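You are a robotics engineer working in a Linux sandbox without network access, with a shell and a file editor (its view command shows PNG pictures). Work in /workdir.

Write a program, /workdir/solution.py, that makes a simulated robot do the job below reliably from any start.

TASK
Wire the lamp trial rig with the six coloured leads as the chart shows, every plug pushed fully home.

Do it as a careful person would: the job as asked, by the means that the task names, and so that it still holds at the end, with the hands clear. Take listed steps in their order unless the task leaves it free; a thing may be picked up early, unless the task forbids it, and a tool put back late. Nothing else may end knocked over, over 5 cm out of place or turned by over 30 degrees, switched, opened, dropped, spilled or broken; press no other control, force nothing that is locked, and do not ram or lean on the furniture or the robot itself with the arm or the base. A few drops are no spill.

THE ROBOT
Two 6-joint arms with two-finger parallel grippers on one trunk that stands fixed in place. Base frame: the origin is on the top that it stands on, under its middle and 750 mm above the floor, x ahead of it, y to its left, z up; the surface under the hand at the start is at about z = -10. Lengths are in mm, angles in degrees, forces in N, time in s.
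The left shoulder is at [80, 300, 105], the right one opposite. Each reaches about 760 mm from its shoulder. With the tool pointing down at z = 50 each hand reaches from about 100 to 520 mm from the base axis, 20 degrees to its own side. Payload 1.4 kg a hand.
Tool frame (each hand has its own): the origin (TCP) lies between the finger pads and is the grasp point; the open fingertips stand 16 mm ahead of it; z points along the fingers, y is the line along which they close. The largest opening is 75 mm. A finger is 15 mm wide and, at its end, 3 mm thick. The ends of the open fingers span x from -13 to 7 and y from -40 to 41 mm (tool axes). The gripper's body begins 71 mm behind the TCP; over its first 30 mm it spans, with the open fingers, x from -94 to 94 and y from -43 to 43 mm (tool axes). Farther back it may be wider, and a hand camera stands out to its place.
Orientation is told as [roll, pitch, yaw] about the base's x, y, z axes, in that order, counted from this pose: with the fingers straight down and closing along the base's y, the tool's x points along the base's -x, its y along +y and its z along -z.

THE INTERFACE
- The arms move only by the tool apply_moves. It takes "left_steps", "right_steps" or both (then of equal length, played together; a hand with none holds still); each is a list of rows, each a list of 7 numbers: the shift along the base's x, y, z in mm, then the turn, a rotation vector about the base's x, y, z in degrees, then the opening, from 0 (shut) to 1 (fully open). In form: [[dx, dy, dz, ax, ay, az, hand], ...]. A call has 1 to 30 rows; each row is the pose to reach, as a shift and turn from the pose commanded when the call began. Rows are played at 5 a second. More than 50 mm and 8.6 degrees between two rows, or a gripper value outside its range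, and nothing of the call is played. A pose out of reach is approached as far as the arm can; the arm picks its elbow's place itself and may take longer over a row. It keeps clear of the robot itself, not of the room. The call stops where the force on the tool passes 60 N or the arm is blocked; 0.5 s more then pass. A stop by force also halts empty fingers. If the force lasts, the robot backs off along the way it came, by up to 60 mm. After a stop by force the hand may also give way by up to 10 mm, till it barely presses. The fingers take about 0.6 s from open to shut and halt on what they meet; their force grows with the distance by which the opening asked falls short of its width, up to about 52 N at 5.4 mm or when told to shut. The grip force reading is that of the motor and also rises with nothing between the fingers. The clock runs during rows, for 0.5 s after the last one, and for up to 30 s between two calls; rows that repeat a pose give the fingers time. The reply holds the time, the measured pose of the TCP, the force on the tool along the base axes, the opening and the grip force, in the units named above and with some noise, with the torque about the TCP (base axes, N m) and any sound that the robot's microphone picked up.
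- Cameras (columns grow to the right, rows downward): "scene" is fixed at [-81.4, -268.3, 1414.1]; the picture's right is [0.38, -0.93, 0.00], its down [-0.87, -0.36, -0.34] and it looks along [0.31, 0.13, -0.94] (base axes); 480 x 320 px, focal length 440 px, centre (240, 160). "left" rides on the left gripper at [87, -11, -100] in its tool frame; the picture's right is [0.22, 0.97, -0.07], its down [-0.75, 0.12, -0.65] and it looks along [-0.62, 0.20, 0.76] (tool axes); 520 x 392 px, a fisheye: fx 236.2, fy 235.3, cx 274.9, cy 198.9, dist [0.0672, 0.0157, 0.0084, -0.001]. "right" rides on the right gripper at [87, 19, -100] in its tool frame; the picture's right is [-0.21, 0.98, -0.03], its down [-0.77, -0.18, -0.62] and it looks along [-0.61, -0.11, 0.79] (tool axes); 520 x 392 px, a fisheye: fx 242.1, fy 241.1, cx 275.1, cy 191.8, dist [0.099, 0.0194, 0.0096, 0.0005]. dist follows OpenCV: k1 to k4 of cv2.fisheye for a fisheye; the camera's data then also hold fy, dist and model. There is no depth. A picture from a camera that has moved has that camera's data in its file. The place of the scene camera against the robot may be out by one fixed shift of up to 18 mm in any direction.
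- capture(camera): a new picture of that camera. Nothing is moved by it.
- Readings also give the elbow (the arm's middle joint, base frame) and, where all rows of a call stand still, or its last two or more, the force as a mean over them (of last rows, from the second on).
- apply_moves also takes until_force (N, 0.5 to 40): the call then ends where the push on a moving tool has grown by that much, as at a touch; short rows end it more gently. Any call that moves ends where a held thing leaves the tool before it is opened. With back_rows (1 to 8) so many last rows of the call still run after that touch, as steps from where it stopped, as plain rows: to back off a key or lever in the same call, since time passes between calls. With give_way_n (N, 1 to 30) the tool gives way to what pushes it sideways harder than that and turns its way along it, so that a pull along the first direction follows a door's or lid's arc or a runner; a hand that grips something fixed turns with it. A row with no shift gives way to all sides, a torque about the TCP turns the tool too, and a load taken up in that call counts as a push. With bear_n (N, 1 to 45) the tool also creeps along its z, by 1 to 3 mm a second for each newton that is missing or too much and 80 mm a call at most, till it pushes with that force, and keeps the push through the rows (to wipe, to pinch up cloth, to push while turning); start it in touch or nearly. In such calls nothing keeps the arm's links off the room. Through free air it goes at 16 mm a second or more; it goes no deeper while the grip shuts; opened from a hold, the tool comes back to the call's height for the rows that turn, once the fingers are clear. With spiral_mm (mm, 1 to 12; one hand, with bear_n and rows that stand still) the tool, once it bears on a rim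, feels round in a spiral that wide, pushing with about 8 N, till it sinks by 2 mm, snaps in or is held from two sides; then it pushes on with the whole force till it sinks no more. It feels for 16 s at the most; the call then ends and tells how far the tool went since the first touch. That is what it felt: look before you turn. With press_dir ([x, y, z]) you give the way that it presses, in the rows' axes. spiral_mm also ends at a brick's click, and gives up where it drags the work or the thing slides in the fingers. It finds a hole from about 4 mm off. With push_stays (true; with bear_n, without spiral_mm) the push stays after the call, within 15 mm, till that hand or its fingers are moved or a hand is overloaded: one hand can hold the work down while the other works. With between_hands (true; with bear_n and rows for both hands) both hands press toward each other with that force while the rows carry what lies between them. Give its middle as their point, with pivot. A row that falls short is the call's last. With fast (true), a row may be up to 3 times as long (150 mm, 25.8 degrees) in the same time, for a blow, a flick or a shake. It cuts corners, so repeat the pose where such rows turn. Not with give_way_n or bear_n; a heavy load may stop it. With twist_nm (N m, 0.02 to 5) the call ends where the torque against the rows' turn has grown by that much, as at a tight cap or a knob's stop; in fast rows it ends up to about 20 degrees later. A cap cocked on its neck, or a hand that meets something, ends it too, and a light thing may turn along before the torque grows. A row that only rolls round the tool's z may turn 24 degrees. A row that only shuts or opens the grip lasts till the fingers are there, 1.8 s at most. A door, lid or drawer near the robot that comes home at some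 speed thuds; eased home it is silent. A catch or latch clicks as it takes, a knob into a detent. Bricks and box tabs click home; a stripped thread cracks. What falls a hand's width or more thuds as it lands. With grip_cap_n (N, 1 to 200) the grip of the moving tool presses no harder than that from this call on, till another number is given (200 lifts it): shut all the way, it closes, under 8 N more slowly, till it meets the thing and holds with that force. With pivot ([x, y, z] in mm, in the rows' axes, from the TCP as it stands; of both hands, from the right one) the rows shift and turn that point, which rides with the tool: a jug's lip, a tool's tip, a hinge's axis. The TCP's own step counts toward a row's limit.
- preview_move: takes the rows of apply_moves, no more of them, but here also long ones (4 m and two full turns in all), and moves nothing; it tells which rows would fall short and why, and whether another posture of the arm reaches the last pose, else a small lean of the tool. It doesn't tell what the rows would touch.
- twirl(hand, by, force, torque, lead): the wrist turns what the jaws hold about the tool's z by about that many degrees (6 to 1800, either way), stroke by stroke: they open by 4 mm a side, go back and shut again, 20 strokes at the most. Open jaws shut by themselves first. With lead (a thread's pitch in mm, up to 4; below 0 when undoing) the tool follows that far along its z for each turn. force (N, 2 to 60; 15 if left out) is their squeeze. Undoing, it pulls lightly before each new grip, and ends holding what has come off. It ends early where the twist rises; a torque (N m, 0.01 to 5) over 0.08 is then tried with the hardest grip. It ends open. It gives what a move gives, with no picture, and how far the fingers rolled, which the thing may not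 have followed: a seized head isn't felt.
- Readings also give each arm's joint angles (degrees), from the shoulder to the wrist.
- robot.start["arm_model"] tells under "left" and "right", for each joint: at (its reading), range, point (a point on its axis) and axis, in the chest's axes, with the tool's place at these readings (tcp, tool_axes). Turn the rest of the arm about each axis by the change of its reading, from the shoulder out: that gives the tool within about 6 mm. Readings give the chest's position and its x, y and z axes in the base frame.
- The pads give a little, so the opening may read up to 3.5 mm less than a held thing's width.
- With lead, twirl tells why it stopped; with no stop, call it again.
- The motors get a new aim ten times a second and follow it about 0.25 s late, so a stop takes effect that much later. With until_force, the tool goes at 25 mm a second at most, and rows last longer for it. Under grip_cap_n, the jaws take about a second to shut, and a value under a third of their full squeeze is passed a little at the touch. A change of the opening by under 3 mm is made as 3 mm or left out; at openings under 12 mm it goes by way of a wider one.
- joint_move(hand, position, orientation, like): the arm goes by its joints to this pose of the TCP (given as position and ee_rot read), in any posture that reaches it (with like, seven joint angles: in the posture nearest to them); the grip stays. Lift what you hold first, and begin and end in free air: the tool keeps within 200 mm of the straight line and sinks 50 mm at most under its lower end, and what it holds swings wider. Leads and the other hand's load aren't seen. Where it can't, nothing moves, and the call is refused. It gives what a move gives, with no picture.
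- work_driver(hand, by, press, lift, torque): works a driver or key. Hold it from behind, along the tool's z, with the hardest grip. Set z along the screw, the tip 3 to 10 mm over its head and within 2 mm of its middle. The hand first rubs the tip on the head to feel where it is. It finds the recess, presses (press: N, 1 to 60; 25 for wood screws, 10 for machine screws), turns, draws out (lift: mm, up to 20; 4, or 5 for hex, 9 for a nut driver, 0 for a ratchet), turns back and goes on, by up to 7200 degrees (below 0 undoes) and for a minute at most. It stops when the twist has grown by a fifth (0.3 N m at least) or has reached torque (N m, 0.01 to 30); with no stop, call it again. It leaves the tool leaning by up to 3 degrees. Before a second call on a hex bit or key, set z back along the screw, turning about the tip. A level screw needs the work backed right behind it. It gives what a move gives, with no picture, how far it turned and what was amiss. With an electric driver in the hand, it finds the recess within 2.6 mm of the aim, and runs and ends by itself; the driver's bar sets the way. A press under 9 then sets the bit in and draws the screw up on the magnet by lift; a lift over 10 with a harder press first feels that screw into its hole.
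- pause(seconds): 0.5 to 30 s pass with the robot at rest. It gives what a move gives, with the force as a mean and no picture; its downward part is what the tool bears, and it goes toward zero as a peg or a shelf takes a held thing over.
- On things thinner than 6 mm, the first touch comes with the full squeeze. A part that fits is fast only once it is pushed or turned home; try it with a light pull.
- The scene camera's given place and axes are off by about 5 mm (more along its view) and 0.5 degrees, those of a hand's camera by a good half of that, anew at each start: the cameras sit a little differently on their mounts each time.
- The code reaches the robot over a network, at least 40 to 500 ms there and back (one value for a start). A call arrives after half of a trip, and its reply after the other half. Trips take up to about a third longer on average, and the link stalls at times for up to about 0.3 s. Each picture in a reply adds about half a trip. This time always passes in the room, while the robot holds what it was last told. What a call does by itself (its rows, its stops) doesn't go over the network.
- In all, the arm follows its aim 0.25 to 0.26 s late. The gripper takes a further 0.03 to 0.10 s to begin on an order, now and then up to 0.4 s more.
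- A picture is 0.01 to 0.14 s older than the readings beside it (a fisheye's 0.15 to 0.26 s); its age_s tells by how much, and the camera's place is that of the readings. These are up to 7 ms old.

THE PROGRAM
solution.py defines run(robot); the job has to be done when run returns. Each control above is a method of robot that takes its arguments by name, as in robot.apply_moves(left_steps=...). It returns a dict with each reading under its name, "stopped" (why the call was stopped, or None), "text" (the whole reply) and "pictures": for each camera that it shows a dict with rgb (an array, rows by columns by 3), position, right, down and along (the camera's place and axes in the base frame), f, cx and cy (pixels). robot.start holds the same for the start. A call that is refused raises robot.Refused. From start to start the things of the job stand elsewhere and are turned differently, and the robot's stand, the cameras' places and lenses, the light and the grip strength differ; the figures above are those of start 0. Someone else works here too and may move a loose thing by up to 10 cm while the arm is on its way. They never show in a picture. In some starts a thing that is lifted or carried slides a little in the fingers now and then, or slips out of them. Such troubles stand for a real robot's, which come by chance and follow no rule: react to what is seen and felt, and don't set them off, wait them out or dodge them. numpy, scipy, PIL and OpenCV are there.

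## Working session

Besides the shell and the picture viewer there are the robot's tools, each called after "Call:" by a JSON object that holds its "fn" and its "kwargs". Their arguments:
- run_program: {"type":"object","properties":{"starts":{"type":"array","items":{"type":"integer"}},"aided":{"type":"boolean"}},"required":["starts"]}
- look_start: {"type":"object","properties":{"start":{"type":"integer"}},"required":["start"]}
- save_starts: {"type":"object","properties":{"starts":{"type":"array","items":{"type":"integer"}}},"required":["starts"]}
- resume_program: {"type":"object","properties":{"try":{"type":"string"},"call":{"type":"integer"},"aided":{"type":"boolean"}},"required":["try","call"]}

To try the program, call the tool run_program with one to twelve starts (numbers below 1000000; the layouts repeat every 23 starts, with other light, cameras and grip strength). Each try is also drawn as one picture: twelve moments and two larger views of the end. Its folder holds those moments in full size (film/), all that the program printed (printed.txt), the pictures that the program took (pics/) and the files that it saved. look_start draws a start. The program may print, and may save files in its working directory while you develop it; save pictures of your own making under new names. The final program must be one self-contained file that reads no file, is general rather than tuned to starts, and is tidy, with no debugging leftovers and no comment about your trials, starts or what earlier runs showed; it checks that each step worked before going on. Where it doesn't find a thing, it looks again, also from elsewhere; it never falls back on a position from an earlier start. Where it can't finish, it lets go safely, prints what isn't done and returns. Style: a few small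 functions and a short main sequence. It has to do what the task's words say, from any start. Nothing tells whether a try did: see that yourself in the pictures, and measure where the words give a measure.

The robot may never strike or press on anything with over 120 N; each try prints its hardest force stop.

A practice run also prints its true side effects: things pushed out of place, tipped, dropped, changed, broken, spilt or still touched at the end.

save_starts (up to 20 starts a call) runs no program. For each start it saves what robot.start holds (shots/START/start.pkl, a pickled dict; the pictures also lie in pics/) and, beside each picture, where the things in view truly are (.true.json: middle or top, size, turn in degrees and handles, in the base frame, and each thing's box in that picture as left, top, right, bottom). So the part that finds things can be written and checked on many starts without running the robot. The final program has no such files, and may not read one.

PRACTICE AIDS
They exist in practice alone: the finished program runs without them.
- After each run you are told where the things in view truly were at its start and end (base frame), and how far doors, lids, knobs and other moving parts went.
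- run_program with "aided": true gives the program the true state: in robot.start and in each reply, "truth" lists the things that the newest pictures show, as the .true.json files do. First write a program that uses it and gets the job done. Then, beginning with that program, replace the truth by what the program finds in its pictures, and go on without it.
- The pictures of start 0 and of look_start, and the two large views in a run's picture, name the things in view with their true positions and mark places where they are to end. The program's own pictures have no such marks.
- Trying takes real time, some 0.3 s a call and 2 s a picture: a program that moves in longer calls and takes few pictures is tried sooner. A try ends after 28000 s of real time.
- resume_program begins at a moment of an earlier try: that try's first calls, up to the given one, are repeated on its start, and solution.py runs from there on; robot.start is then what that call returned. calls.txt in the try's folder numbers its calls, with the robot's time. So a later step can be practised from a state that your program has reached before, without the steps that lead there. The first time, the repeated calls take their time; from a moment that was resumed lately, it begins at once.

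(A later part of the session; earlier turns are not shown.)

View /workdir/v/a.png

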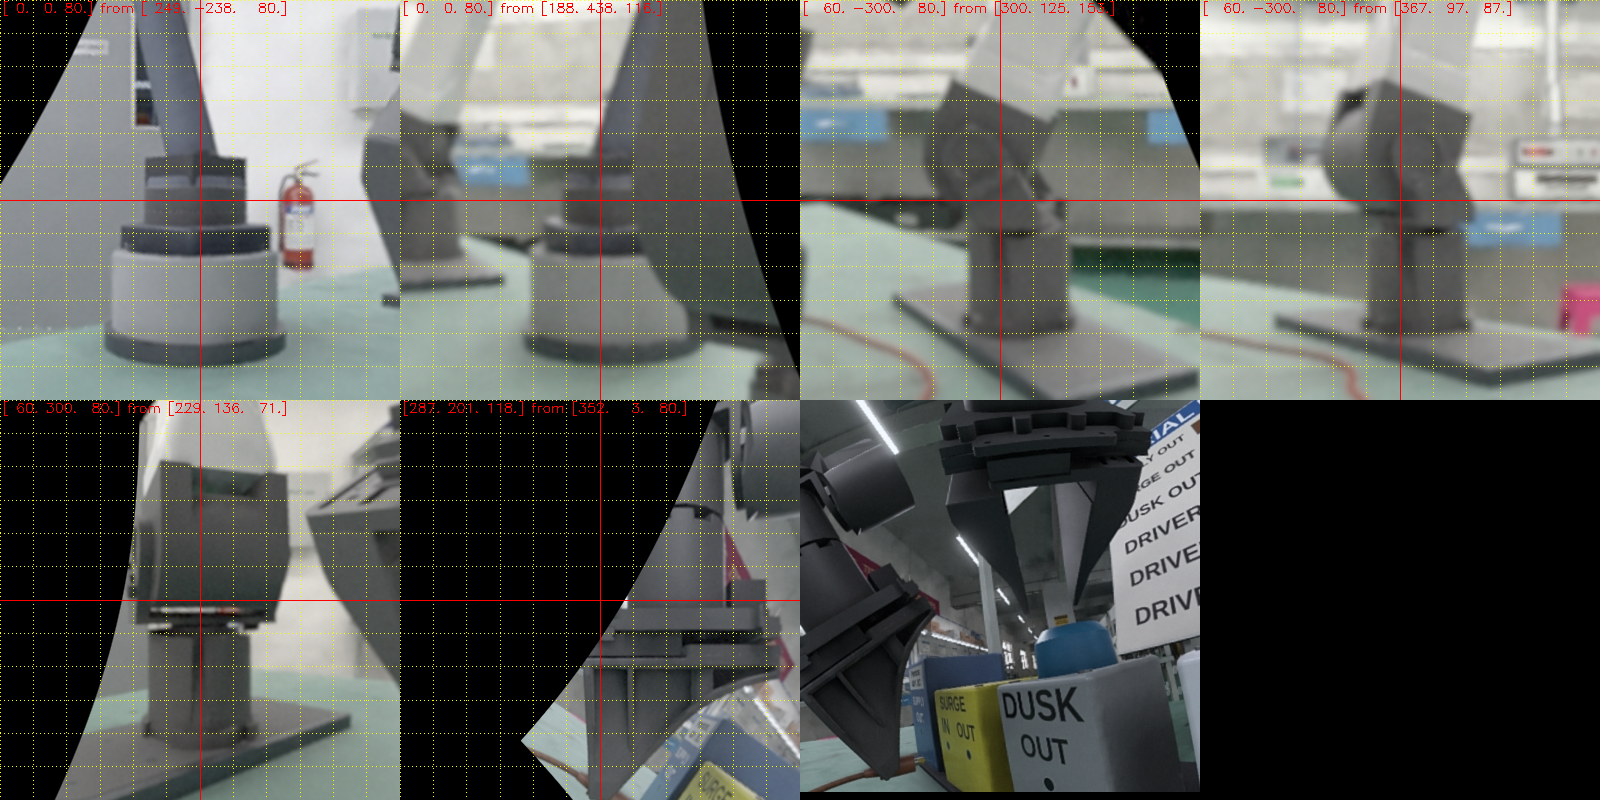

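```bash
cd /workdir && ls . src dev runs && wc -l src/*.py && cat src/a_geometry.py src/b_rig.py
```

```text
.:
dev
pics
runs
shots
solution.py
src
start0
v

dev:
build.sh
cal0.pkl
cal23.pkl
cam.py
crop.py
e2.py
e3.py
e4.py
e5.py
e6.py
e7.py
e8.py
e9.py
fake.py
fitkin.py
front.png
hook.py
kin.py
lib.py
mont.py
pnp_truth.py
rigmeasure.py
rigs.pkl
sfm.py
t_cal.py
t_cal2.py
t_cal3.py
t_col.py
t_dim.py
t_f.py
t_o.py
t_p.py
t_plan.py
t_plan2.py
t_spot.py

runs:
003_start0
004_start0
005_start0
005_start23
006_start0
007_start0
008_start0
008_start2
008_start3
009_start0
009_start2
010_start2
011_start0
012_start0
013_start0

src:
a_geometry.py
b_rig.py
c_plugs.py
d_arm.py
e_cell.py
f_plan.py
  171 src/a_geometry.py
  122 src/b_rig.py
   91 src/c_plugs.py
  135 src/d_arm.py
  174 src/e_cell.py
   80 src/f_plan.py
  773 total
"""Wires the lamp trial rig. Lengths are in mm, angles in degrees; poses are 4 x 4 matrices."""
import itertools
import math
from collections import namedtuple

import cv2
import numpy as np
from scipy.interpolate import interp1d
from scipy.optimize import least_squares
from scipy.spatial.distance import cdist
from scipy.spatial.transform import Rotation

# ---------------------------------------------------------------- geometry

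X, Y, Z = np.eye(3)


def frame(position=(0, 0, 0), axes=np.eye(3)):
    pose = np.eye(4)
    pose[:3, :3], pose[:3, 3] = axes, position
    return pose


def turn(axis, angle):
    """The pose that turns about x (0), y (1) or z (2)."""
    i, j = (axis + 1) % 3, (axis + 2) % 3
    pose = np.eye(4)
    pose[i, i] = pose[j, j] = math.cos(math.radians(angle))
    pose[j, i] = math.sin(math.radians(angle))
    pose[i, j] = -pose[j, i]
    return pose


def nudge(six):
    return frame(six[:3]) @ turn(2, six[5]) @ turn(1, six[4]) @ turn(0, six[3])


def apply(pose, points):
    return np.asarray(points) @ pose[:3, :3].T + pose[:3, 3]


inv = np.linalg.inv


def length(vectors):
    return np.linalg.norm(vectors, axis=-1)


def unit(vectors):
    return vectors / (length(vectors)[..., None] + 1e-9)


def heading(vector):
    return math.degrees(math.atan2(vector[1], vector[0]))


def level(headings):
    angles = np.radians(headings)
    return np.stack([np.cos(angles), np.sin(angles), 0 * angles], -1)


def grid(*axes):
    return np.stack(np.meshgrid(*axes, indexing="ij"), -1)


def box(pose, low, high):
    return inv(pose @ frame(np.add(low, high) / 2)), np.subtract(high, low) / 2


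def box_distance(boxes, points):
    """From each point to the nearest box; below 0 inside."""
    beyond = np.array([abs(apply(into, points)) - half for into, half in boxes])
    return (length(np.maximum(beyond, 0)) + np.minimum(beyond.max(-1), 0)).min(0)


def ball_gap(these, those):
    return (cdist(these[:, :3], those[:, :3]) - these[:, 3:] - those[:, 3]).min()


class View:
    """A picture together with the pose of the camera that took it."""

    def __init__(self, picture):
        self.rgb = picture["rgb"]
        axes = np.array([picture[key] for key in ("right", "down", "along")]).T
        self.pose = frame(picture["position"], Rotation.from_matrix(axes).as_matrix())
        self.focal = np.array([picture["f"], picture.get("fy", picture["f"])])
        self.centre = np.array([picture["cx"], picture["cy"]]) - 0.5
        self.fisheye = picture.get("dist") if picture.get("model") == "fisheye" else None

    def pixels(self, points):
        local = apply(inv(self.pose), points)
        off_axis = length(local[..., :2]) + 1e-9
        angle = np.minimum(np.arctan2(off_axis, local[..., 2]), 1.5)
        if self.fisheye is None:
            radius = np.tan(angle)
        else:
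            radius = angle * np.polyval([*self.fisheye[::-1], 1], angle ** 2)
        return self.centre + self.focal * local[..., :2] * (radius / off_axis)[..., None]

    def sample(self, image, points):
        """The image's values at a 2-d array of points in the room; 0 outside the picture."""
        return cv2.remap(image, self.pixels(points).astype(np.float32), None, cv2.INTER_LINEAR)


# ---------------------------------------------------------------- the arms' build

# Joints: base yaw, shoulder, elbow, wrist pitch, wrist yaw, roll; all counted as on the right arm.
FEET = {"left": np.array([60., 300, 0]), "right": np.array([60., -300, 0])}
UPPER_ARM, FOREARM, WRIST, HAND = (0, 0, 264), (245, 0, 60), (74, 0, 0), (44, 0, 166.3)
SHOULDER = (20, 0, 105)


def links(joints):
    """Poses of shoulder, elbow, wrist pitch joint, wrist centre and tool, from the arm's foot."""
    shoulder = turn(2, joints[0]) @ frame(SHOULDER)
    elbow = shoulder @ turn(1, joints[1]) @ frame(UPPER_ARM)
    pitch = elbow @ turn(1, joints[2] - 90) @ frame(FOREARM)
    wrist = pitch @ turn(1, joints[3]) @ frame(WRIST)
    tool = wrist @ turn(2, joints[4]) @ turn(0, joints[5]) @ turn(1, 90) @ frame(HAND)
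    return np.array([shoulder, elbow, pitch, wrist, tool])


def joints_for(tool):
    """The joint angles that put the tool at this pose from the arm's foot, or None."""
    x, y, z = tool[:3, 3] - tool[:3, :3] @ HAND
    yaw = heading((x, y))
    hand = turn(2, -yaw) @ tool @ turn(1, -90)
    pitch = math.atan2(-hand[2, 0], hand[0, 0])
    ahead = math.hypot(x, y) - SHOULDER[0] - WRIST[0] * math.cos(pitch)
    above = z - SHOULDER[2] + WRIST[0] * math.sin(pitch)
    upper, fore = UPPER_ARM[2], math.hypot(*FOREARM)
    cosine = (ahead ** 2 + above ** 2 - upper ** 2 - fore ** 2) / (2 * upper * fore)
    if abs(cosine) > 1:
        return None
    bend = math.acos(cosine)
    shoulder = math.atan2(ahead, above) - math.atan2(fore * math.sin(bend), upper + fore * cosine)
    elbow = bend + math.atan2(FOREARM[2], FOREARM[0])
    return np.degrees([math.radians(yaw), shoulder, elbow, pitch + math.pi / 2 - shoulder - elbow,
                       math.asin(np.clip(hand[1, 0], -1, 1)), math.atan2(-hand[1, 2], hand[1, 1])])


def levers(joints, point):
    """How a point of the tool moves with each joint, in mm per radian."""
    shoulder, elbow, pitch, wrist, tool = links(joints)
    axes = [Z, shoulder[:3, 1], elbow[:3, 1], pitch[:3, 1], wrist[:3, 2], tool[:3, 2]]
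    pivots = np.array([np.eye(4), shoulder, elbow, pitch, wrist, wrist])[:, :3, 3]
    return np.cross(axes, apply(tool, point) - pivots)


def hand_balls():
    """Balls (x, y, z, radius) that outline the fingers, the gripper's body and the camera."""
    balls = [(-44, 0, -130, 40), (-44, 0, -166, 42), (87, 12, -103, 22), (87, -12, -103, 22), (45, 0, -105, 20)]
    for z, front, side in ((11, -3, 14), (-8, -20, 20), (-29, -38, 28), (-44, -56, 36), (-60, -92, 30)):
        balls += [(x, y, z, 3) for x in (4, front) for y in (-side, side)]
    balls += [(-44 + 44 * x, 38 * y, z, 6) for x, y, _ in level(np.arange(0, 360, 30)) for z in (-77, -100)]
    return np.array(balls)


HAND_BALLS = hand_balls()
LINK_RADII = np.repeat([42, 40], 6)


def arm_balls(foot, joints):
    """Balls that outline upper arm, forearm and hand, in that order."""
    shoulder, elbow, pitch, _, tool = foot @ links(joints)
    centres = [np.linspace(shoulder[:3, 3], elbow[:3, 3], 6),
               np.linspace(apply(elbow, (60, 0, FOREARM[2])), pitch[:3, 3], 6), apply(tool, HAND_BALLS[:, :3])]
    return np.c_[np.vstack(centres), np.r_[LINK_RADII, HAND_BALLS[:, 3]]]


# ---------------------------------------------------------------- the rig

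# The rig's axes: to the right along its front, into the sockets, up; from the middle socket.
SOCKETS = {"SUPPLY OUT": -379.7, "SURGE IN": -288.3, "SURGE OUT": -248.3, "DUSK OUT": -168.7,
           "DRIVER IN": -85.5, "DRIVER DIM": -45.5, "DRIVER 1": 0.5, "DRIVER 2": 40.5,
           "DRIVER 3": 80.5, "WARM IN": 193.3, "COOL IN": 286.5, "AMBER IN": 379.7}
WORD_SIZES = {"OUT": (30.5, 10.5), "IN": (15.5, 13), "DIM": (29.5, 12.5), "1": (5.5, 13.5),
              "2": (9, 12), "3": (8.5, 11.5), "SUPPLY": (53, 10), "SURGE": (53, 10.5),
              "DUSK": (49.5, 12.5), "DRIVER": (53, 10), "WARM": (53, 12.5), "COOL": (52.5, 13),
              "AMBER": (53, 10.5)}
MODULES = {  # middle, width, depth, top, colour
    "SUPPLY": (-379.7, 85, 85, 77, (55, 95, 150)), "SURGE": (-268.5, 85, 60, 45, (180, 165, 45)),
    "DUSK": (-168.7, 63, 60, 45, (115, 120, 130)), "DRIVER": (-1.5, 214, 70, 45, (185, 185, 190)),
    "WARM": (193.3, 67, 85, 45, (185, 185, 185)), "COOL": (286.5, 67, 85, 45, (185, 185, 185)),
    "AMBER": (379.7, 67, 85, 45, (185, 185, 185))}
PLATE_TOP, BENCH_LEVEL = -35, -42
FINE = 0.5  # mm per pixel of a flattened view of the rig's front


def word_image(word, width, height):
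    canvas = np.zeros((120, 100 * len(word)), np.uint8)
    cv2.putText(canvas, word, (15, 90), cv2.FONT_HERSHEY_SIMPLEX, 3, 255, 12)
    x, y, w, h = cv2.boundingRect(canvas)
    size = round(width / FINE), round(height / FINE)
    return cv2.resize(canvas[y:y + h, x:x + w], size, interpolation=cv2.INTER_AREA) / 255


def front_marks():
    """Place and look of each hole and word on the rig's front."""
    steps = np.arange(-4.5, 4.6, FINE)
    marks = [((across, 0, 0), -1.0 * (length(grid(steps, steps)) < 3.3)) for across in SOCKETS.values()]
    words = [(name.split()[1], across - 1.3 * name.endswith("1"), 16.1) for name, across in SOCKETS.items()]
    words += [(name, module[0], 34.5) for name, module in MODULES.items()]
    for word, across, up in words:
        ink = 1 if across == SOCKETS["SUPPLY OUT"] else -1
        marks.append(((across, 0, up), ink * word_image(word, *WORD_SIZES[word])))
    return [(np.array(place), cv2.GaussianBlur(np.pad(look, 5).astype(np.float32), (0, 0), 1.8))
            for place, look in marks]


MARKS = front_marks()


def rig_pose(numbers):
    x, y, z, yaw, scale = numbers
    return frame((x, y, z)) @ turn(2, yaw - 90) @ frame(axes=scale * np.eye(3))


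def tints(rgb):
    """Brightness and two hues, on a scale on which a change of the light is only a shift."""
    mix = np.array([[.2, .2, .2], [1, 1, -2], [-2, 2, 0]], np.float32)
    return np.log(np.asarray(rgb, np.float32) + 15) @ mix.T


def colour_sketch():
    """Points on and around the rig, with their colours."""
    dots = []
    for middle, width, depth, top, colour in MODULES.values():
        for across in middle + np.linspace(-.3, .3, 3) * width:
            dots += [((across, .25 * depth, top), colour), ((across, .75 * depth, top), colour),
                     ((across, 0, -12), colour)]
    dots += [((across, back, PLATE_TOP), (45, 45, 45)) for across in (-324, -122, 125, 140, 240, 333)
             for back in (5, 25)]
    dots += [((across, back, BENCH_LEVEL), (95, 135, 130)) for across in range(-400, 401, 50)
             for back in (-30, -60)]
    dots += [((across, back, BENCH_LEVEL), (95, 135, 130)) for across in (-480, 480) for back in (-20, 20)]
    return np.array([place for place, _ in dots]), tints([colour for _, colour in dots])


def spot_rig(views):
    """A first guess of the rig's place, where its colours agree best with all the pictures."""
    places, wanted = colour_sketch()
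    images = [np.dstack([cv2.GaussianBlur(tints(view.rgb), (0, 0), 1.5), np.ones(view.rgb.shape[:2], np.float32)])
              for view in views]

    def agreement(origins, yaw):
        points = origins[:, None] + apply(turn(2, yaw - 90), places)
        total = 0
        for view, image in zip(views, images):
            sampled = view.sample(image, points)
            seen = sampled[..., 3:] > .99
            count = seen.sum(1, keepdims=True) + 1e-6
            found, sought = ((part - (part * seen).sum(1, keepdims=True) / count) * seen
                             for part in (sampled[..., :3], wanted))
            spread = np.sqrt(((found ** 2).sum((1, 2)) + 5) * ((sought ** 2).sum((1, 2)) + 5))
            total = total + (found * sought).sum((1, 2)) / spread * count.ravel()
        return total.max(), *origins[total.argmax()], yaw

    origins = grid(np.arange(150, 700, 15.), np.arange(-450, 450, 15.), [35]).reshape(-1, 3)
    _, x, y, z, yaw = max(agreement(origins, yaw) for yaw in range(-75, 76, 3))
    origins = grid(x + np.arange(-20, 21, 4), y + np.arange(-20, 21, 4), [z]).reshape(-1, 3)
    return np.array([*max(agreement(origins, yaw + by) for by in range(-3, 4))[1:], 1])


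def peak(scores):
    """The highest score and its place, between the pixels, from the middle of the array."""
    i, j = np.unravel_index(scores[1:-1, 1:-1].argmax(), np.subtract(scores.shape, 2))
    near = scores[i:i + 3, j:j + 3]
    if near.max() > near[1, 1]:
        return 0, np.zeros(2)
    between = [(line[0] - line[2]) / (2 * (line[0] - 2 * line[1] + line[2]) - 1e-9) for line in (near[:, 1], near[1])]
    return near[1, 1], np.array([i + 1, j + 1]) + between - (np.array(scores.shape) - 1) / 2


def find_marks(view, rig, reach):
    """The marks seen within reach of where they are expected: rig places and rays in the camera's axes."""
    grey = cv2.cvtColor(view.rgb, cv2.COLOR_RGB2GRAY).astype(np.float32)
    eye = apply(inv(rig), view.pose[:3, 3])
    found = []
    for place, look in MARKS:
        if -eye[1] < 0.35 * length(eye - place) or length(eye - place) ** 2 > -560 * eye[1]:
            continue
        rows, columns = (np.arange(n + round(2 * reach / FINE)) * FINE for n in look.shape)
        window = place + grid(rows.mean() - rows, [0], columns - columns.mean())[:, 0, :, ::-1]
        score, (down, right) = peak(cv2.matchTemplate(view.sample(grey, apply(rig, window)), look,
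                                                      cv2.TM_CCOEFF_NORMED))
        if score > (0.88 if place[2] == 0 else 0.75):
            seen = apply(inv(view.pose) @ rig, place + FINE * np.array([right, 0, -down]))
            found.append((place, unit(seen)))
    return np.array(found).reshape(-1, 2, 3)
```

```bash
cd /workdir && cat src/c_plugs.py src/d_arm.py
```

```text
# ---------------------------------------------------------------- seeing plugs

# A plug's axes: toward its pin, to the left, up; from the middle of its body.
RADIUS, HALF_BODY, PIN = 6.5, 12.2, 9.5
Plug = namedtuple("Plug", "colour pose score")
LEAD_TINTS = {"brown": (-.17, .7, -1), "black": (-.55, 0, -.35), "purple": (-.05, -.87, -1),  # against the bench
              "red": (-.4, .9, -2.3), "yellow": (.05, 2, -.8), "white": (.35, .08, -.4)}
MAP_STEP = 2
BENCH_MAP = grid(np.arange(-200., 720, MAP_STEP), np.arange(-850., 850, MAP_STEP), [0])[:, :, 0]


def on_map(image, points):
    cells = np.clip(((points - BENCH_MAP[0, 0])[..., :2] / MAP_STEP).round(), 0, np.subtract(image.shape, 1)).astype(int)
    return image[cells[..., 0], cells[..., 1]]


def outline(grow):
    """Points round a plug's body as it is seen: along it, beside it, toward the end's visible rim."""
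    radius, half = RADIUS + grow, HALF_BODY + grow
    arc = np.radians([20, 45, 70, 90, 110, 135, 160])
    front = np.c_[np.full(7, half), radius * np.cos(arc), radius * np.sin(arc)]
    sides = grid(np.linspace(-10, 10, 4), [-radius, radius], [0]).reshape(-1, 3)
    return np.vstack([front, -front[[0, 1, 5, 6]], sides])


def sample_plugs(view, image, centres, axes, points):
    """The image's values at such points, for many guesses of a plug."""
    sight = centres - view.pose[:3, 3]
    beside = unit(np.cross(axes, sight))
    rim = np.cross(axes, beside) * np.sign((axes * sight).sum(-1, keepdims=True))
    return view.sample(image, centres[:, None] + points @ np.stack([axes, beside, rim], 1))


def fit_lying_plug(view, likeness, centre):
    """The pose, near centre and at its height, at which a plug best explains the likeness image."""
    parts = [(outline(-1.2), .6), (outline(-4), .4), (outline(1.2), -.6), (outline(3.5), -.4),
             (np.outer([-18, -22, -26, -30, -34], X), .3), (np.outer([20, 25, 29, 33], X), -.3)]
    points = np.vstack([part for part, _ in parts])
    weights = np.concatenate([np.full(len(part), weight / len(part) / 1.3) for part, weight in parts])
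    best = np.r_[centre, 0]
    for shifts, turns in ((np.arange(-7.5, 8, 2.5), np.arange(-180, 180, 20)),
                          (np.arange(-2, 2.1, 1), np.arange(-12, 13, 4)),
                          (np.arange(-.6, .7, .3), np.arange(-2, 3))):
        guesses = best + grid(shifts, shifts, [0], turns).reshape(-1, 4)
        scores = sample_plugs(view, likeness, guesses[:, :3], level(guesses[:, 3]), points) @ weights
        best = guesses[scores.argmax()]
    return frame(best[:3]) @ turn(2, best[3]), scores.max()


def gripper_mask(view):
    """255 where the picture shows the room, 0 where it shows the camera's own gripper or nothing."""
    mask = np.where(cv2.blur(view.rgb, (9, 9)).max(-1) > 8, 255, 0).astype(np.uint8)
    half = view.opening / 2
    finger = np.array([(7, half, 16), (7, half + 4, 16), (7, half + 14, -20), (7, half + 27, -50),
                       (7, half + 27, -70), (7, half, -70), (-58, half, -42)])
    body = (level(range(0, 360, 15)) * 55 + [[[-44, 0, -62]], [[-44, 0, -150]]]).reshape(-1, 3)
    for part in (finger, finger * (1, -1, 1), body):
        cv2.fillConvexPoly(mask, cv2.convexHull(view.pixels(apply(view.tool, part)).astype(np.int32)), 0)
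    return mask


def in_sight(view, plane, boxes):
    """Which points of the bench's map the picture shows, near enough and with nothing before them."""
    eye, height = view.pose[:3, 3], plane[0, 0, 2]
    seen = view.sample(gripper_mask(view), plane)
    for into, half in boxes:
        corners = apply(inv(into), grid(*np.outer(half, (-1, 1))).reshape(-1, 3))
        stretch = (eye[2] - height) / np.maximum(eye[2] - corners[:, 2:], 10)
        shadow = ((eye + (corners - eye) * stretch) - plane[0, 0])[:, 1::-1] / MAP_STEP
        cv2.fillConvexPoly(seen, cv2.convexHull(shadow.astype(np.int32)), 0)
    return (seen > 250) & (length(plane - eye) < min(2.6 * (eye[2] - height), 380))


def find_plugs(view, plane, seen):
    """The plugs that lie on the bench, and a map of how unlike the bare bench each point looks."""
    image, flat = tints(view.rgb), cv2.medianBlur(view.sample(view.rgb, plane), 3)
    flat[~seen] = np.median(flat[seen], 0)
    bench = tints(cv2.medianBlur(flat, 41))
    contrast = length(tints(flat) - bench)
    thick = cv2.GaussianBlur(cv2.erode(contrast, np.ones((3, 3))), (0, 0), 2.5)
    plugs = []
    for i, j in np.argwhere((thick == cv2.dilate(thick, np.ones((9, 9)))) & (thick > .12) & seen):
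        colour = tints(np.median(flat[max(i - 2, 0):i + 3, max(j - 2, 0):j + 3], (0, 1)))
        likeness = 1 / (1 + (length(image - colour) / (.55 * length(bench[i, j] - colour) + .01)) ** 4)
        pose, score = fit_lying_plug(view, likeness, plane[i, j])
        name = min(LEAD_TINTS, key=lambda name: length(colour - bench[i, j] - LEAD_TINTS[name]))
        if score > .55:
            plugs.append(Plug(name, pose, score))
    return plugs, contrast


# ---------------------------------------------------------------- moving an arm

LOWEST, HIGHEST = np.array([[-143, -80, 22, -85, -85, -115], [143, 110, 168, 85, 85, 115]])
STICTION = np.array([.2, .45, .6, .7, .5, .35])  # how far each joint comes to rest short of its aim
STIFFNESS = np.radians([80, 80, 80, 10, 10, 10]) * 1000  # N mm per degree
HAND_WEIGHT_AT = (-30, 0, -105)
FULL_OPENING = 75
# Spread of: joint zeros, camera mount, foot pose, sag per metre of lever, play.
ERROR_SPREAD = np.array([[2, 2, 2, 2, 2, 2], [3, 3, 3, .3, .3, .3], [3, 3, 3, 1, 1, .1],
                         [.1, 1, 1, 5, 5, 5], [.2, .05, .05, .1, .1, .1]])


class Trouble(Exception):
    """A step did not work out."""


class Arm:
    """Joint angles are those of the motors; poses are where the tool truly is."""

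    def __init__(self, robot, name):
        self.robot, self.name, self.reply = robot, name, robot.start
        self.errors = np.zeros_like(ERROR_SPREAD)
        self.mount = inv(self.read_pose()) @ View(robot.start["pictures"][name]).pose
        self.joints = self.aim = joints_for(frame(-FEET[name]) @ self.read_pose())
        self.play = np.zeros(6)
        self.opening = FULL_OPENING
        self.aim_is_known = False

    def reading(self, key):
        return np.array(self.reply[f"{self.name}_{key}"])

    def read_pose(self):
        return nudge([*self.reading("position"), *self.reading("ee_rot")]) @ turn(1, 180)

    def note(self, read_pose):
        joints = joints_for(frame(-FEET[self.name]) @ read_pose)
        self.play = np.clip(self.play + (joints - self.joints) / .15, -1, 1)
        self.joints = joints

    def foot(self):
        return frame(FEET[self.name]) @ nudge(self.errors[2])

    def bias(self, joints):
        return self.errors[0] + self.errors[3] * levers(joints, HAND_WEIGHT_AT)[:, 2] / 1000

    def pose_at(self, joints, play=0):
        return self.foot() @ links(joints + self.bias(joints) + self.errors[4] * play)[-1]

    def pose(self):
        return self.pose_at(self.joints, self.play)

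    def balls(self, joints):
        return arm_balls(self.foot(), joints + self.errors[0])

    def solve(self, pose, margin=0):
        """The joint angles for a pose, or None if it is out of reach."""
        joints = joints_for(inv(self.foot()) @ pose)
        if joints is None:
            return None
        joints = joints - self.bias(joints)
        return joints if np.all((LOWEST + margin < joints) & (joints < HIGHEST - margin)) else None

    def place_view(self, view):
        view.tool = self.pose_at(view.joints, view.play)
        view.pose = view.tool @ self.mount @ nudge(self.errors[1])
        return view

    def look(self):
        view = View(self.robot.capture(camera=self.name)["pictures"][self.name])
        self.note(view.pose @ inv(self.mount))
        view.arm, view.joints, view.play, view.opening = self, self.joints, self.play, self.reading("width")
        return self.place_view(view)

    def play_aims(self, aims):
        """Gives the motors these joint angles as their aims, one for each row."""
        for first in range(0, len(aims), 30):
            start, part = links(self.aim)[-1], aims[first:first + 30]
            tools = np.array([links(aim)[-1] for aim in part])
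            turns = Rotation.from_matrix(tools[:, :3, :3] @ start[:3, :3].T).as_rotvec(degrees=True)
            rows = np.c_[tools[:, :3, 3] - start[:3, 3], turns, np.full(len(part), self.opening / FULL_OPENING)]
            self.reply = self.robot.apply_moves(**{f"{self.name}_steps": rows.tolist()})
            self.note(self.read_pose())
            self.aim = part[-1]
            if self.reply["stopped"] or "out of reach" in self.reply["text"]:
                self.aim, self.aim_is_known = self.joints, False
                raise Trouble(f"the {self.name} arm stopped: {self.reply['stopped'] or 'out of reach'}")

    def follow(self, path, rest=3):
        """Goes along a list of joint angles, aiming beyond each by what the friction takes."""
        aims, last, lead = [], self.joints, self.aim - self.joints
        for joints in path:
            moving = abs(joints - last) > .1
            lead = np.where(moving, (STICTION - self.errors[4]) * np.sign(joints - last), np.clip(lead, -STICTION, STICTION))
            last = np.where(moving, joints, last)
            aims.append(joints + lead)
        self.play_aims(aims + aims[-1:] * rest)

    def arc(self, goal, bulge, step):
        """A path to these joint angles whose middle lies by bulge beside the straight way, or None."""
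        between = (self.joints + goal) / 2
        ends = self.pose()[:3, 3], self.pose_at(goal)[:3, 3]
        via = sum(ends) / 2 + bulge
        middle = self.solve(frame(via, self.pose_at(between)[:3, :3]), margin=-2)
        if middle is None:
            return None
        shares = np.linspace(0, 1, 21)[:, None]
        path = self.joints + shares * (goal - self.joints) + 4 * shares * (1 - shares) * (middle - between)
        path = np.clip(path, LOWEST - 2, HIGHEST + 2)
        tools = np.array([links(joints)[-1] for joints in path])
        steps = inv(tools[:-1]) @ tools[1:]
        turns = np.degrees(Rotation.from_matrix(steps[:, :3, :3]).magnitude())
        rows = np.r_[0, np.cumsum(np.max([length(steps[:, :3, 3]) / step, turns / 6, abs(np.diff(path, axis=0)).max(1) / 9], 0))]
        return interp1d(rows, path, axis=0)(np.linspace(0, rows[-1], int(rows[-1]) + 2)[1:])

    def slide(self, pose, step=15, rest=3):
        """A short straight move."""
        goal = self.solve(pose, margin=-2)
        path = None if goal is None else self.arc(goal, 0, step)
        if path is None:
            raise Trouble(f"the {self.name} arm can't reach")
        self.follow(path, rest)

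    def grip(self, opening):
        self.opening = opening
        self.play_aims([self.aim] * 3)

    def renew_aim(self):
        """Rows count from the last aim; a move by joints to where the arm stands makes that known."""
        tool = frame(FEET[self.name]) @ links(self.joints)[-1] @ turn(1, 180)
        angles = Rotation.from_matrix(tool[:3, :3]).as_euler("xyz", degrees=True)
        self.reply = self.robot.joint_move(hand=self.name, position=tool[:3, 3].tolist(), orientation=angles.tolist())
        self.aim, self.aim_is_known = self.joints, True
        self.note(self.read_pose())
```

```bash
cd /workdir && cat src/e_cell.py src/f_plan.py
```

```text
# ---------------------------------------------------------------- the work place

FLOOR = 25  # height over the bench that is left to the leads
OPEN = 27  # opening of the fingers around a plug
POLE = [box(np.eye(4), (-55, -50, -20), (50, 50, 100)), box(np.eye(4), (-60, -35, 0), (35, 35, 1400))]
PLATES = [box(frame(foot), (-40, -102, -20), (40, 102, 22)) for foot in FEET.values()]
COLUMNS = [box(frame(foot), (-36, -36, 0), (36, 36, 110)) for foot in FEET.values()]


class Cell:
    """The two arms, the rig, and what is known to be in its sockets."""

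    def __init__(self, robot):
        self.arms = [Arm(robot, name) for name in FEET]
        self.filled = set()
        self.plugs, self.clutter = [], np.full(BENCH_MAP.shape[:2], .2)
        self.margin = 30
        self.random = np.random.default_rng(0)
        self.place_rig(spot_rig([View(picture) for picture in robot.start["pictures"].values()]))

    def place_rig(self, numbers):
        self.numbers, self.rig = numbers, rig_pose(numbers)
        self.bench = apply(self.rig, (0, 0, BENCH_LEVEL))[2]
        self.rig_boxes = [box(self.rig, (middle - width / 2, 0, BENCH_LEVEL), (middle + width / 2, depth, top))
                          for middle, width, depth, top, _ in MODULES.values()]
        self.rig_boxes += [box(self.rig, (-440, -10, BENCH_LEVEL), (440, 95, PLATE_TOP)),
                           box(self.rig @ frame((SOCKETS["DUSK OUT"], 0, 0)), (-18, 10, 0), (18, 50, 67)),
                           box(self.rig @ frame((0, 111, 0)) @ turn(0, -19), (-215, -3, -50), (245, 40, 440))]

    def note_bench(self, view):
        """Renews the list of loose plugs and the map of clutter; tells which points were seen well."""
        plane = BENCH_MAP + (self.bench + RADIUS) * Z
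        seen = in_sight(view, plane, self.rig_boxes + self.plug_boxes() + POLE + PLATES + COLUMNS)
        well_seen = cv2.erode(seen.astype(np.uint8), np.ones((19, 19))) > 0
        if well_seen.any():
            found, contrast = find_plugs(view, plane, seen)
            self.clutter[seen] = contrast[seen] > .25
            earlier = [plug for plug in self.plugs if not on_map(well_seen, plug.pose[:3, 3])]
            self.plugs = []
            for plug in sorted(found + earlier, key=lambda plug: -plug.score):
                if all(length((plug.pose - kept.pose)[:3, 3]) > 12 for kept in self.plugs):
                    self.plugs.append(plug)
        return well_seen

    def plug_boxes(self):
        return [box(self.rig @ frame((SOCKETS[name], 0, 0)), (-8, -42, -8), (8, 0, 8)) for name in self.filled]

    def other(self, arm):
        return self.arms[1 - self.arms.index(arm)]

    def clearance(self, arm, path, floor=FLOOR):
        """The gap between the arm and everything else, for each posture of a path."""
        balls = np.array([arm.balls(joints) for joints in path])
        centres, radii = balls[:, 3:, :3], balls[:, 3:, 3]
        fixed = box_distance(self.rig_boxes + self.plug_boxes() + POLE + PLATES + COLUMNS, centres)
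        other = self.other(arm).balls(self.other(arm).joints)
        return np.minimum((np.minimum(fixed, centres[..., 2] - self.bench - floor) - radii).min(1),
                          [min(ball_gap(each, other) - 35, ball_gap(each[len(LINK_RADII):], each[:6])) for each in balls])

    def fits(self, arm, pose, gap, floor=FLOOR):
        """The joint angles for a pose at which the arm keeps clear, or None."""
        joints = arm.solve(pose)
        return joints if joints is not None and self.clearance(arm, [joints], floor) >= gap else None

    def route(self, arm, goal, step):
        """The least bent way that keeps the margin, or gains it soon if it starts or ends closer."""
        first, last = self.clearance(arm, [arm.joints, goal]) - 2
        tried = []
        for size in np.linspace(0, 200, 150):
            path = arm.arc(goal, size * unit(self.random.normal(size=3) + Z / 2), step)
            if path is not None:
                gain = 3 * np.arange(len(path))
                wanted = np.minimum(np.minimum(first + gain, last + gain[::-1]), self.margin)
                tried.append(((wanted - self.clearance(arm, path)).max(), size, path))
                if tried[-1][0] <= 0:
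                    break
        if not tried or min(tried)[0] > self.margin / 2:
            raise Trouble(f"no free way for the {arm.name} arm")
        return min(tried)[2]

    def travel(self, arm, goal, step=35, rest=3):
        arm.follow(self.route(arm, goal, step), rest)
        if not arm.aim_is_known:
            arm.renew_aim()

    def park(self, arm):
        """Folds the arm up, turned outward."""
        joints = np.array([40 * np.sign(FEET[arm.name][1]), -25, 125, 65, 0, 0])
        if abs(arm.joints - joints).max() > 5:
            self.travel(arm, joints, rest=0)


# ---------------------------------------------------------------- measuring the rig and the arms

def softened(misses, scale):
    """Residuals in which those far beyond scale count for little."""
    size = length(misses)[:, None] / scale + 1e-9
    return (misses / scale * np.sqrt(np.log1p(size ** 2)) / size).ravel()


def mark_misses(view, rig, marks):
    return (unit(apply(inv(view.pose) @ rig, marks[:, 0])) - marks[:, 1]) * view.focal[0]


def viewpoints(cell, arm, count):
    """Postures, as unlike as can be, from which the arm's camera sees the rig's front."""
    found = []
    for _ in range(3000):
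        across, back, up, swing, tilt = cell.random.uniform((-450, -240, 30, -95, -10), (450, -70, 120, 95, 40))
        pose = frame(apply(cell.rig, (across, back, up))) @ turn(2, cell.numbers[3] + swing) @ turn(1, 180 - tilt)
        if len(found) < 150 and abs(across - 1.5 * swing) < 430 and length(pose[:2, 3] - FEET[arm.name][:2]) < 500:
            joints = cell.fits(arm, pose, gap=35)
            found += [] if joints is None else [joints]
    chosen = found[:1]
    while len(chosen) < min(count, len(found)):
        chosen.append(found[cdist(found, chosen).min(1).argmax()])
    return sorted(chosen, key=lambda joints: joints[5] - joints[0])


def fit_errors(cell, views, tolerance):
    """Finds the rig's place and the arms' errors that best explain the marks in all these views."""
    spread = np.r_[50, 50, 15, 5, .03, ERROR_SPREAD.ravel(), ERROR_SPREAD.ravel()]
    expected = np.r_[cell.numbers[:4], 1, np.zeros(2 * ERROR_SPREAD.size)]

    def residuals(numbers):
        for arm, errors in zip(cell.arms, numbers[5:].reshape(2, -1, 6)):
            arm.errors = errors.copy()
        rig = rig_pose(numbers[:5])
        misses = np.vstack([mark_misses(view.arm.place_view(view), rig, view.marks) for view in views])
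        return np.r_[softened(misses, tolerance), (numbers - expected) / spread]

    start = np.r_[cell.numbers, np.ravel([arm.errors for arm in cell.arms])]
    numbers = least_squares(residuals, start, x_scale=spread, max_nfev=7).x
    residuals(numbers)
    cell.place_rig(numbers[:5])


def calibrate(cell):
    views = []
    cell.park(cell.arms[1])
    for arm in cell.arms:
        arm.opening = OPEN
        cell.park(arm)
        for joints in viewpoints(cell, arm, 12):
            cell.travel(arm, joints)
            views.append(arm.look())
        cell.park(arm)
    for reach, tolerance in ((30, 8), (15, 3), (5, 1)):
        for view in views:
            view.marks = find_marks(view, cell.rig, reach)
        fit_errors(cell, views, tolerance)
    cell.margin = 15
    for view in views:
        cell.note_bench(view)


def socket_pose(rig, name):
    """The mouth of a socket, with the axes of a plug that points into it."""
    return frame(apply(rig, (SOCKETS[name], 0, 0)), unit(rig[:3, :3])) @ turn(2, 90)


def see_socket(cell, view, name):
    """Where a socket is against the hand, by the marks around it."""
    marks = find_marks(view, cell.rig, 6)

    def rig(six):
        return view.tool @ nudge(six) @ inv(view.tool) @ cell.rig

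    def residuals(six):
        return np.r_[softened(mark_misses(view, rig(six), marks), .7), six / (2, 2, 2, .3, .3, .3)]

    return socket_pose(rig(least_squares(residuals, np.zeros(6)).x), name)


# ---------------------------------------------------------------- choosing how to take a plug

HOVER = frame(60 * Z)
TIP = frame((HALF_BODY + PIN) * X)
STAND_OFF = frame((-35, 0, 15))
Grasp = namedtuple("Grasp", "arm grip joints")  # grip: the tool's pose in the plug's axes


def grip_pose(tilt, back=0, flip=0):
    """The fingertips at the plug's underside, back mm behind its middle, the hand leaning back by tilt."""
    return frame((-back, 0, -RADIUS)) @ turn(2, flip) @ turn(1, 180 - tilt) @ frame((-1 - 5 * np.sign(tilt), 0, -15))


PLUGGING_GRIPS = [grip_pose(tilt, back=8) for tilt in (35, 40, 29)]
MOVING_GRIPS = [grip_pose(tilt, flip=flip) for tilt in (0, 20, -20, 35, -35) for flip in (0, 180)]


def ways_to_take(cell, pose, choices):
    """Those of the (arm, grip) choices with which a plug that lies at this pose can be reached."""
    for arm, grip in choices:
        joints = cell.fits(arm, pose @ grip, gap=3, floor=-8)
        if joints is not None and cell.fits(arm, HOVER @ pose @ grip, gap=6) is not None:
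            yield Grasp(arm, grip, joints)


def ways_to_plug(cell, socket):
    """The (arm, grip) choices with which a plug can be pushed into this socket, the nearer arm first."""
    mouth = socket_pose(cell.rig, socket)
    arms = sorted(cell.arms, key=lambda arm: length(FEET[arm.name] - mouth[:3, 3]))
    return [(arm, grip) for arm in arms for grip in PLUGGING_GRIPS
            if all(cell.fits(arm, mouth @ place @ inv(TIP) @ grip, gap=3) is not None
                   for place in (STAND_OFF, frame(PIN * X)))
            and arm.solve(mouth @ frame((20, 0, 40)) @ inv(TIP) @ grip, margin=5) is not None]


def swing(cell, pose, side):
    """How far a plug is turned away from the rig, counted the way round that leaves its lead unlooped.

    side is 1 for the lead's left end and -1 for its right one."""
    return (heading(pose[:3, 0]) - cell.numbers[3] - 90 * side + 180) % 360 - 180 + 90 * side


def turns_by(start, end, angle):
    """Whether the hand, between these postures, turns by that angle and not the other way round."""
    return abs((end - start) @ (1, 0, 0, 0, 0, -1) - angle) < 180


def plan_plugging(cell, plug, socket, side):
    for grasp in ways_to_take(cell, plug.pose, ways_to_plug(cell, socket)):
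        end = grasp.arm.solve(socket_pose(cell.rig, socket) @ STAND_OFF @ inv(TIP) @ grasp.grip)
        if turns_by(grasp.joints, end, -swing(cell, plug.pose, side)):
            return grasp


def places_to_lay(cell, plug, socket, side, anchor):
    """Places for a plug and the turn to each; first those that are bare and bend its lead gently."""
    start, mouth = plug.pose[:3, 3], socket_pose(cell.rig, socket)[:3, 3]
    spots = start + cell.random.uniform((-260, -260, 0), (260, 260, 0), (3000, 3))
    swings = cell.random.uniform(-150, 150, len(spots))
    turns = swings - swing(cell, plug.pose, side)
    bent = apply(plug.pose, 140 * (np.sinc(turns / 360)[:, None] * level(turns / 2) - X))
    costs = length(spots - bent) + .6 * abs(turns) + 1500 * on_map(cv2.blur(cell.clutter, (35, 35)), spots)
    allowed = apply(inv(cell.rig), spots)[:, 1] < -70
    if anchor is not None:
        allowed &= length(spots - anchor) < max(length(start - anchor), length(mouth - anchor))
    return [(frame(spots[i], plug.pose[:3, :3]) @ turn(2, turns[i]), turns[i]) for i in np.argsort(costs) if allowed[i]]


def plan_moving(cell, plug, socket, side, anchor):
    """A grasp and a place to lay the plug from where it can be plugged in, even if it swings back."""
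    grasps = list(ways_to_take(cell, plug.pose, itertools.product(cell.arms, MOVING_GRIPS)))
    choices = ways_to_plug(cell, socket)
    for place, angle in places_to_lay(cell, plug, socket, side, anchor) if grasps else []:
        if all(any(ways_to_take(cell, place @ frame(-30 * X) @ turn(2, by) @ frame(30 * X), choices)) for by in (-25, 25, 0)):
            for grasp in grasps:
                for there in ways_to_take(cell, place, [grasp[:2]]):
                    if turns_by(grasp.joints, there.joints, angle):
                        return grasp, place
```

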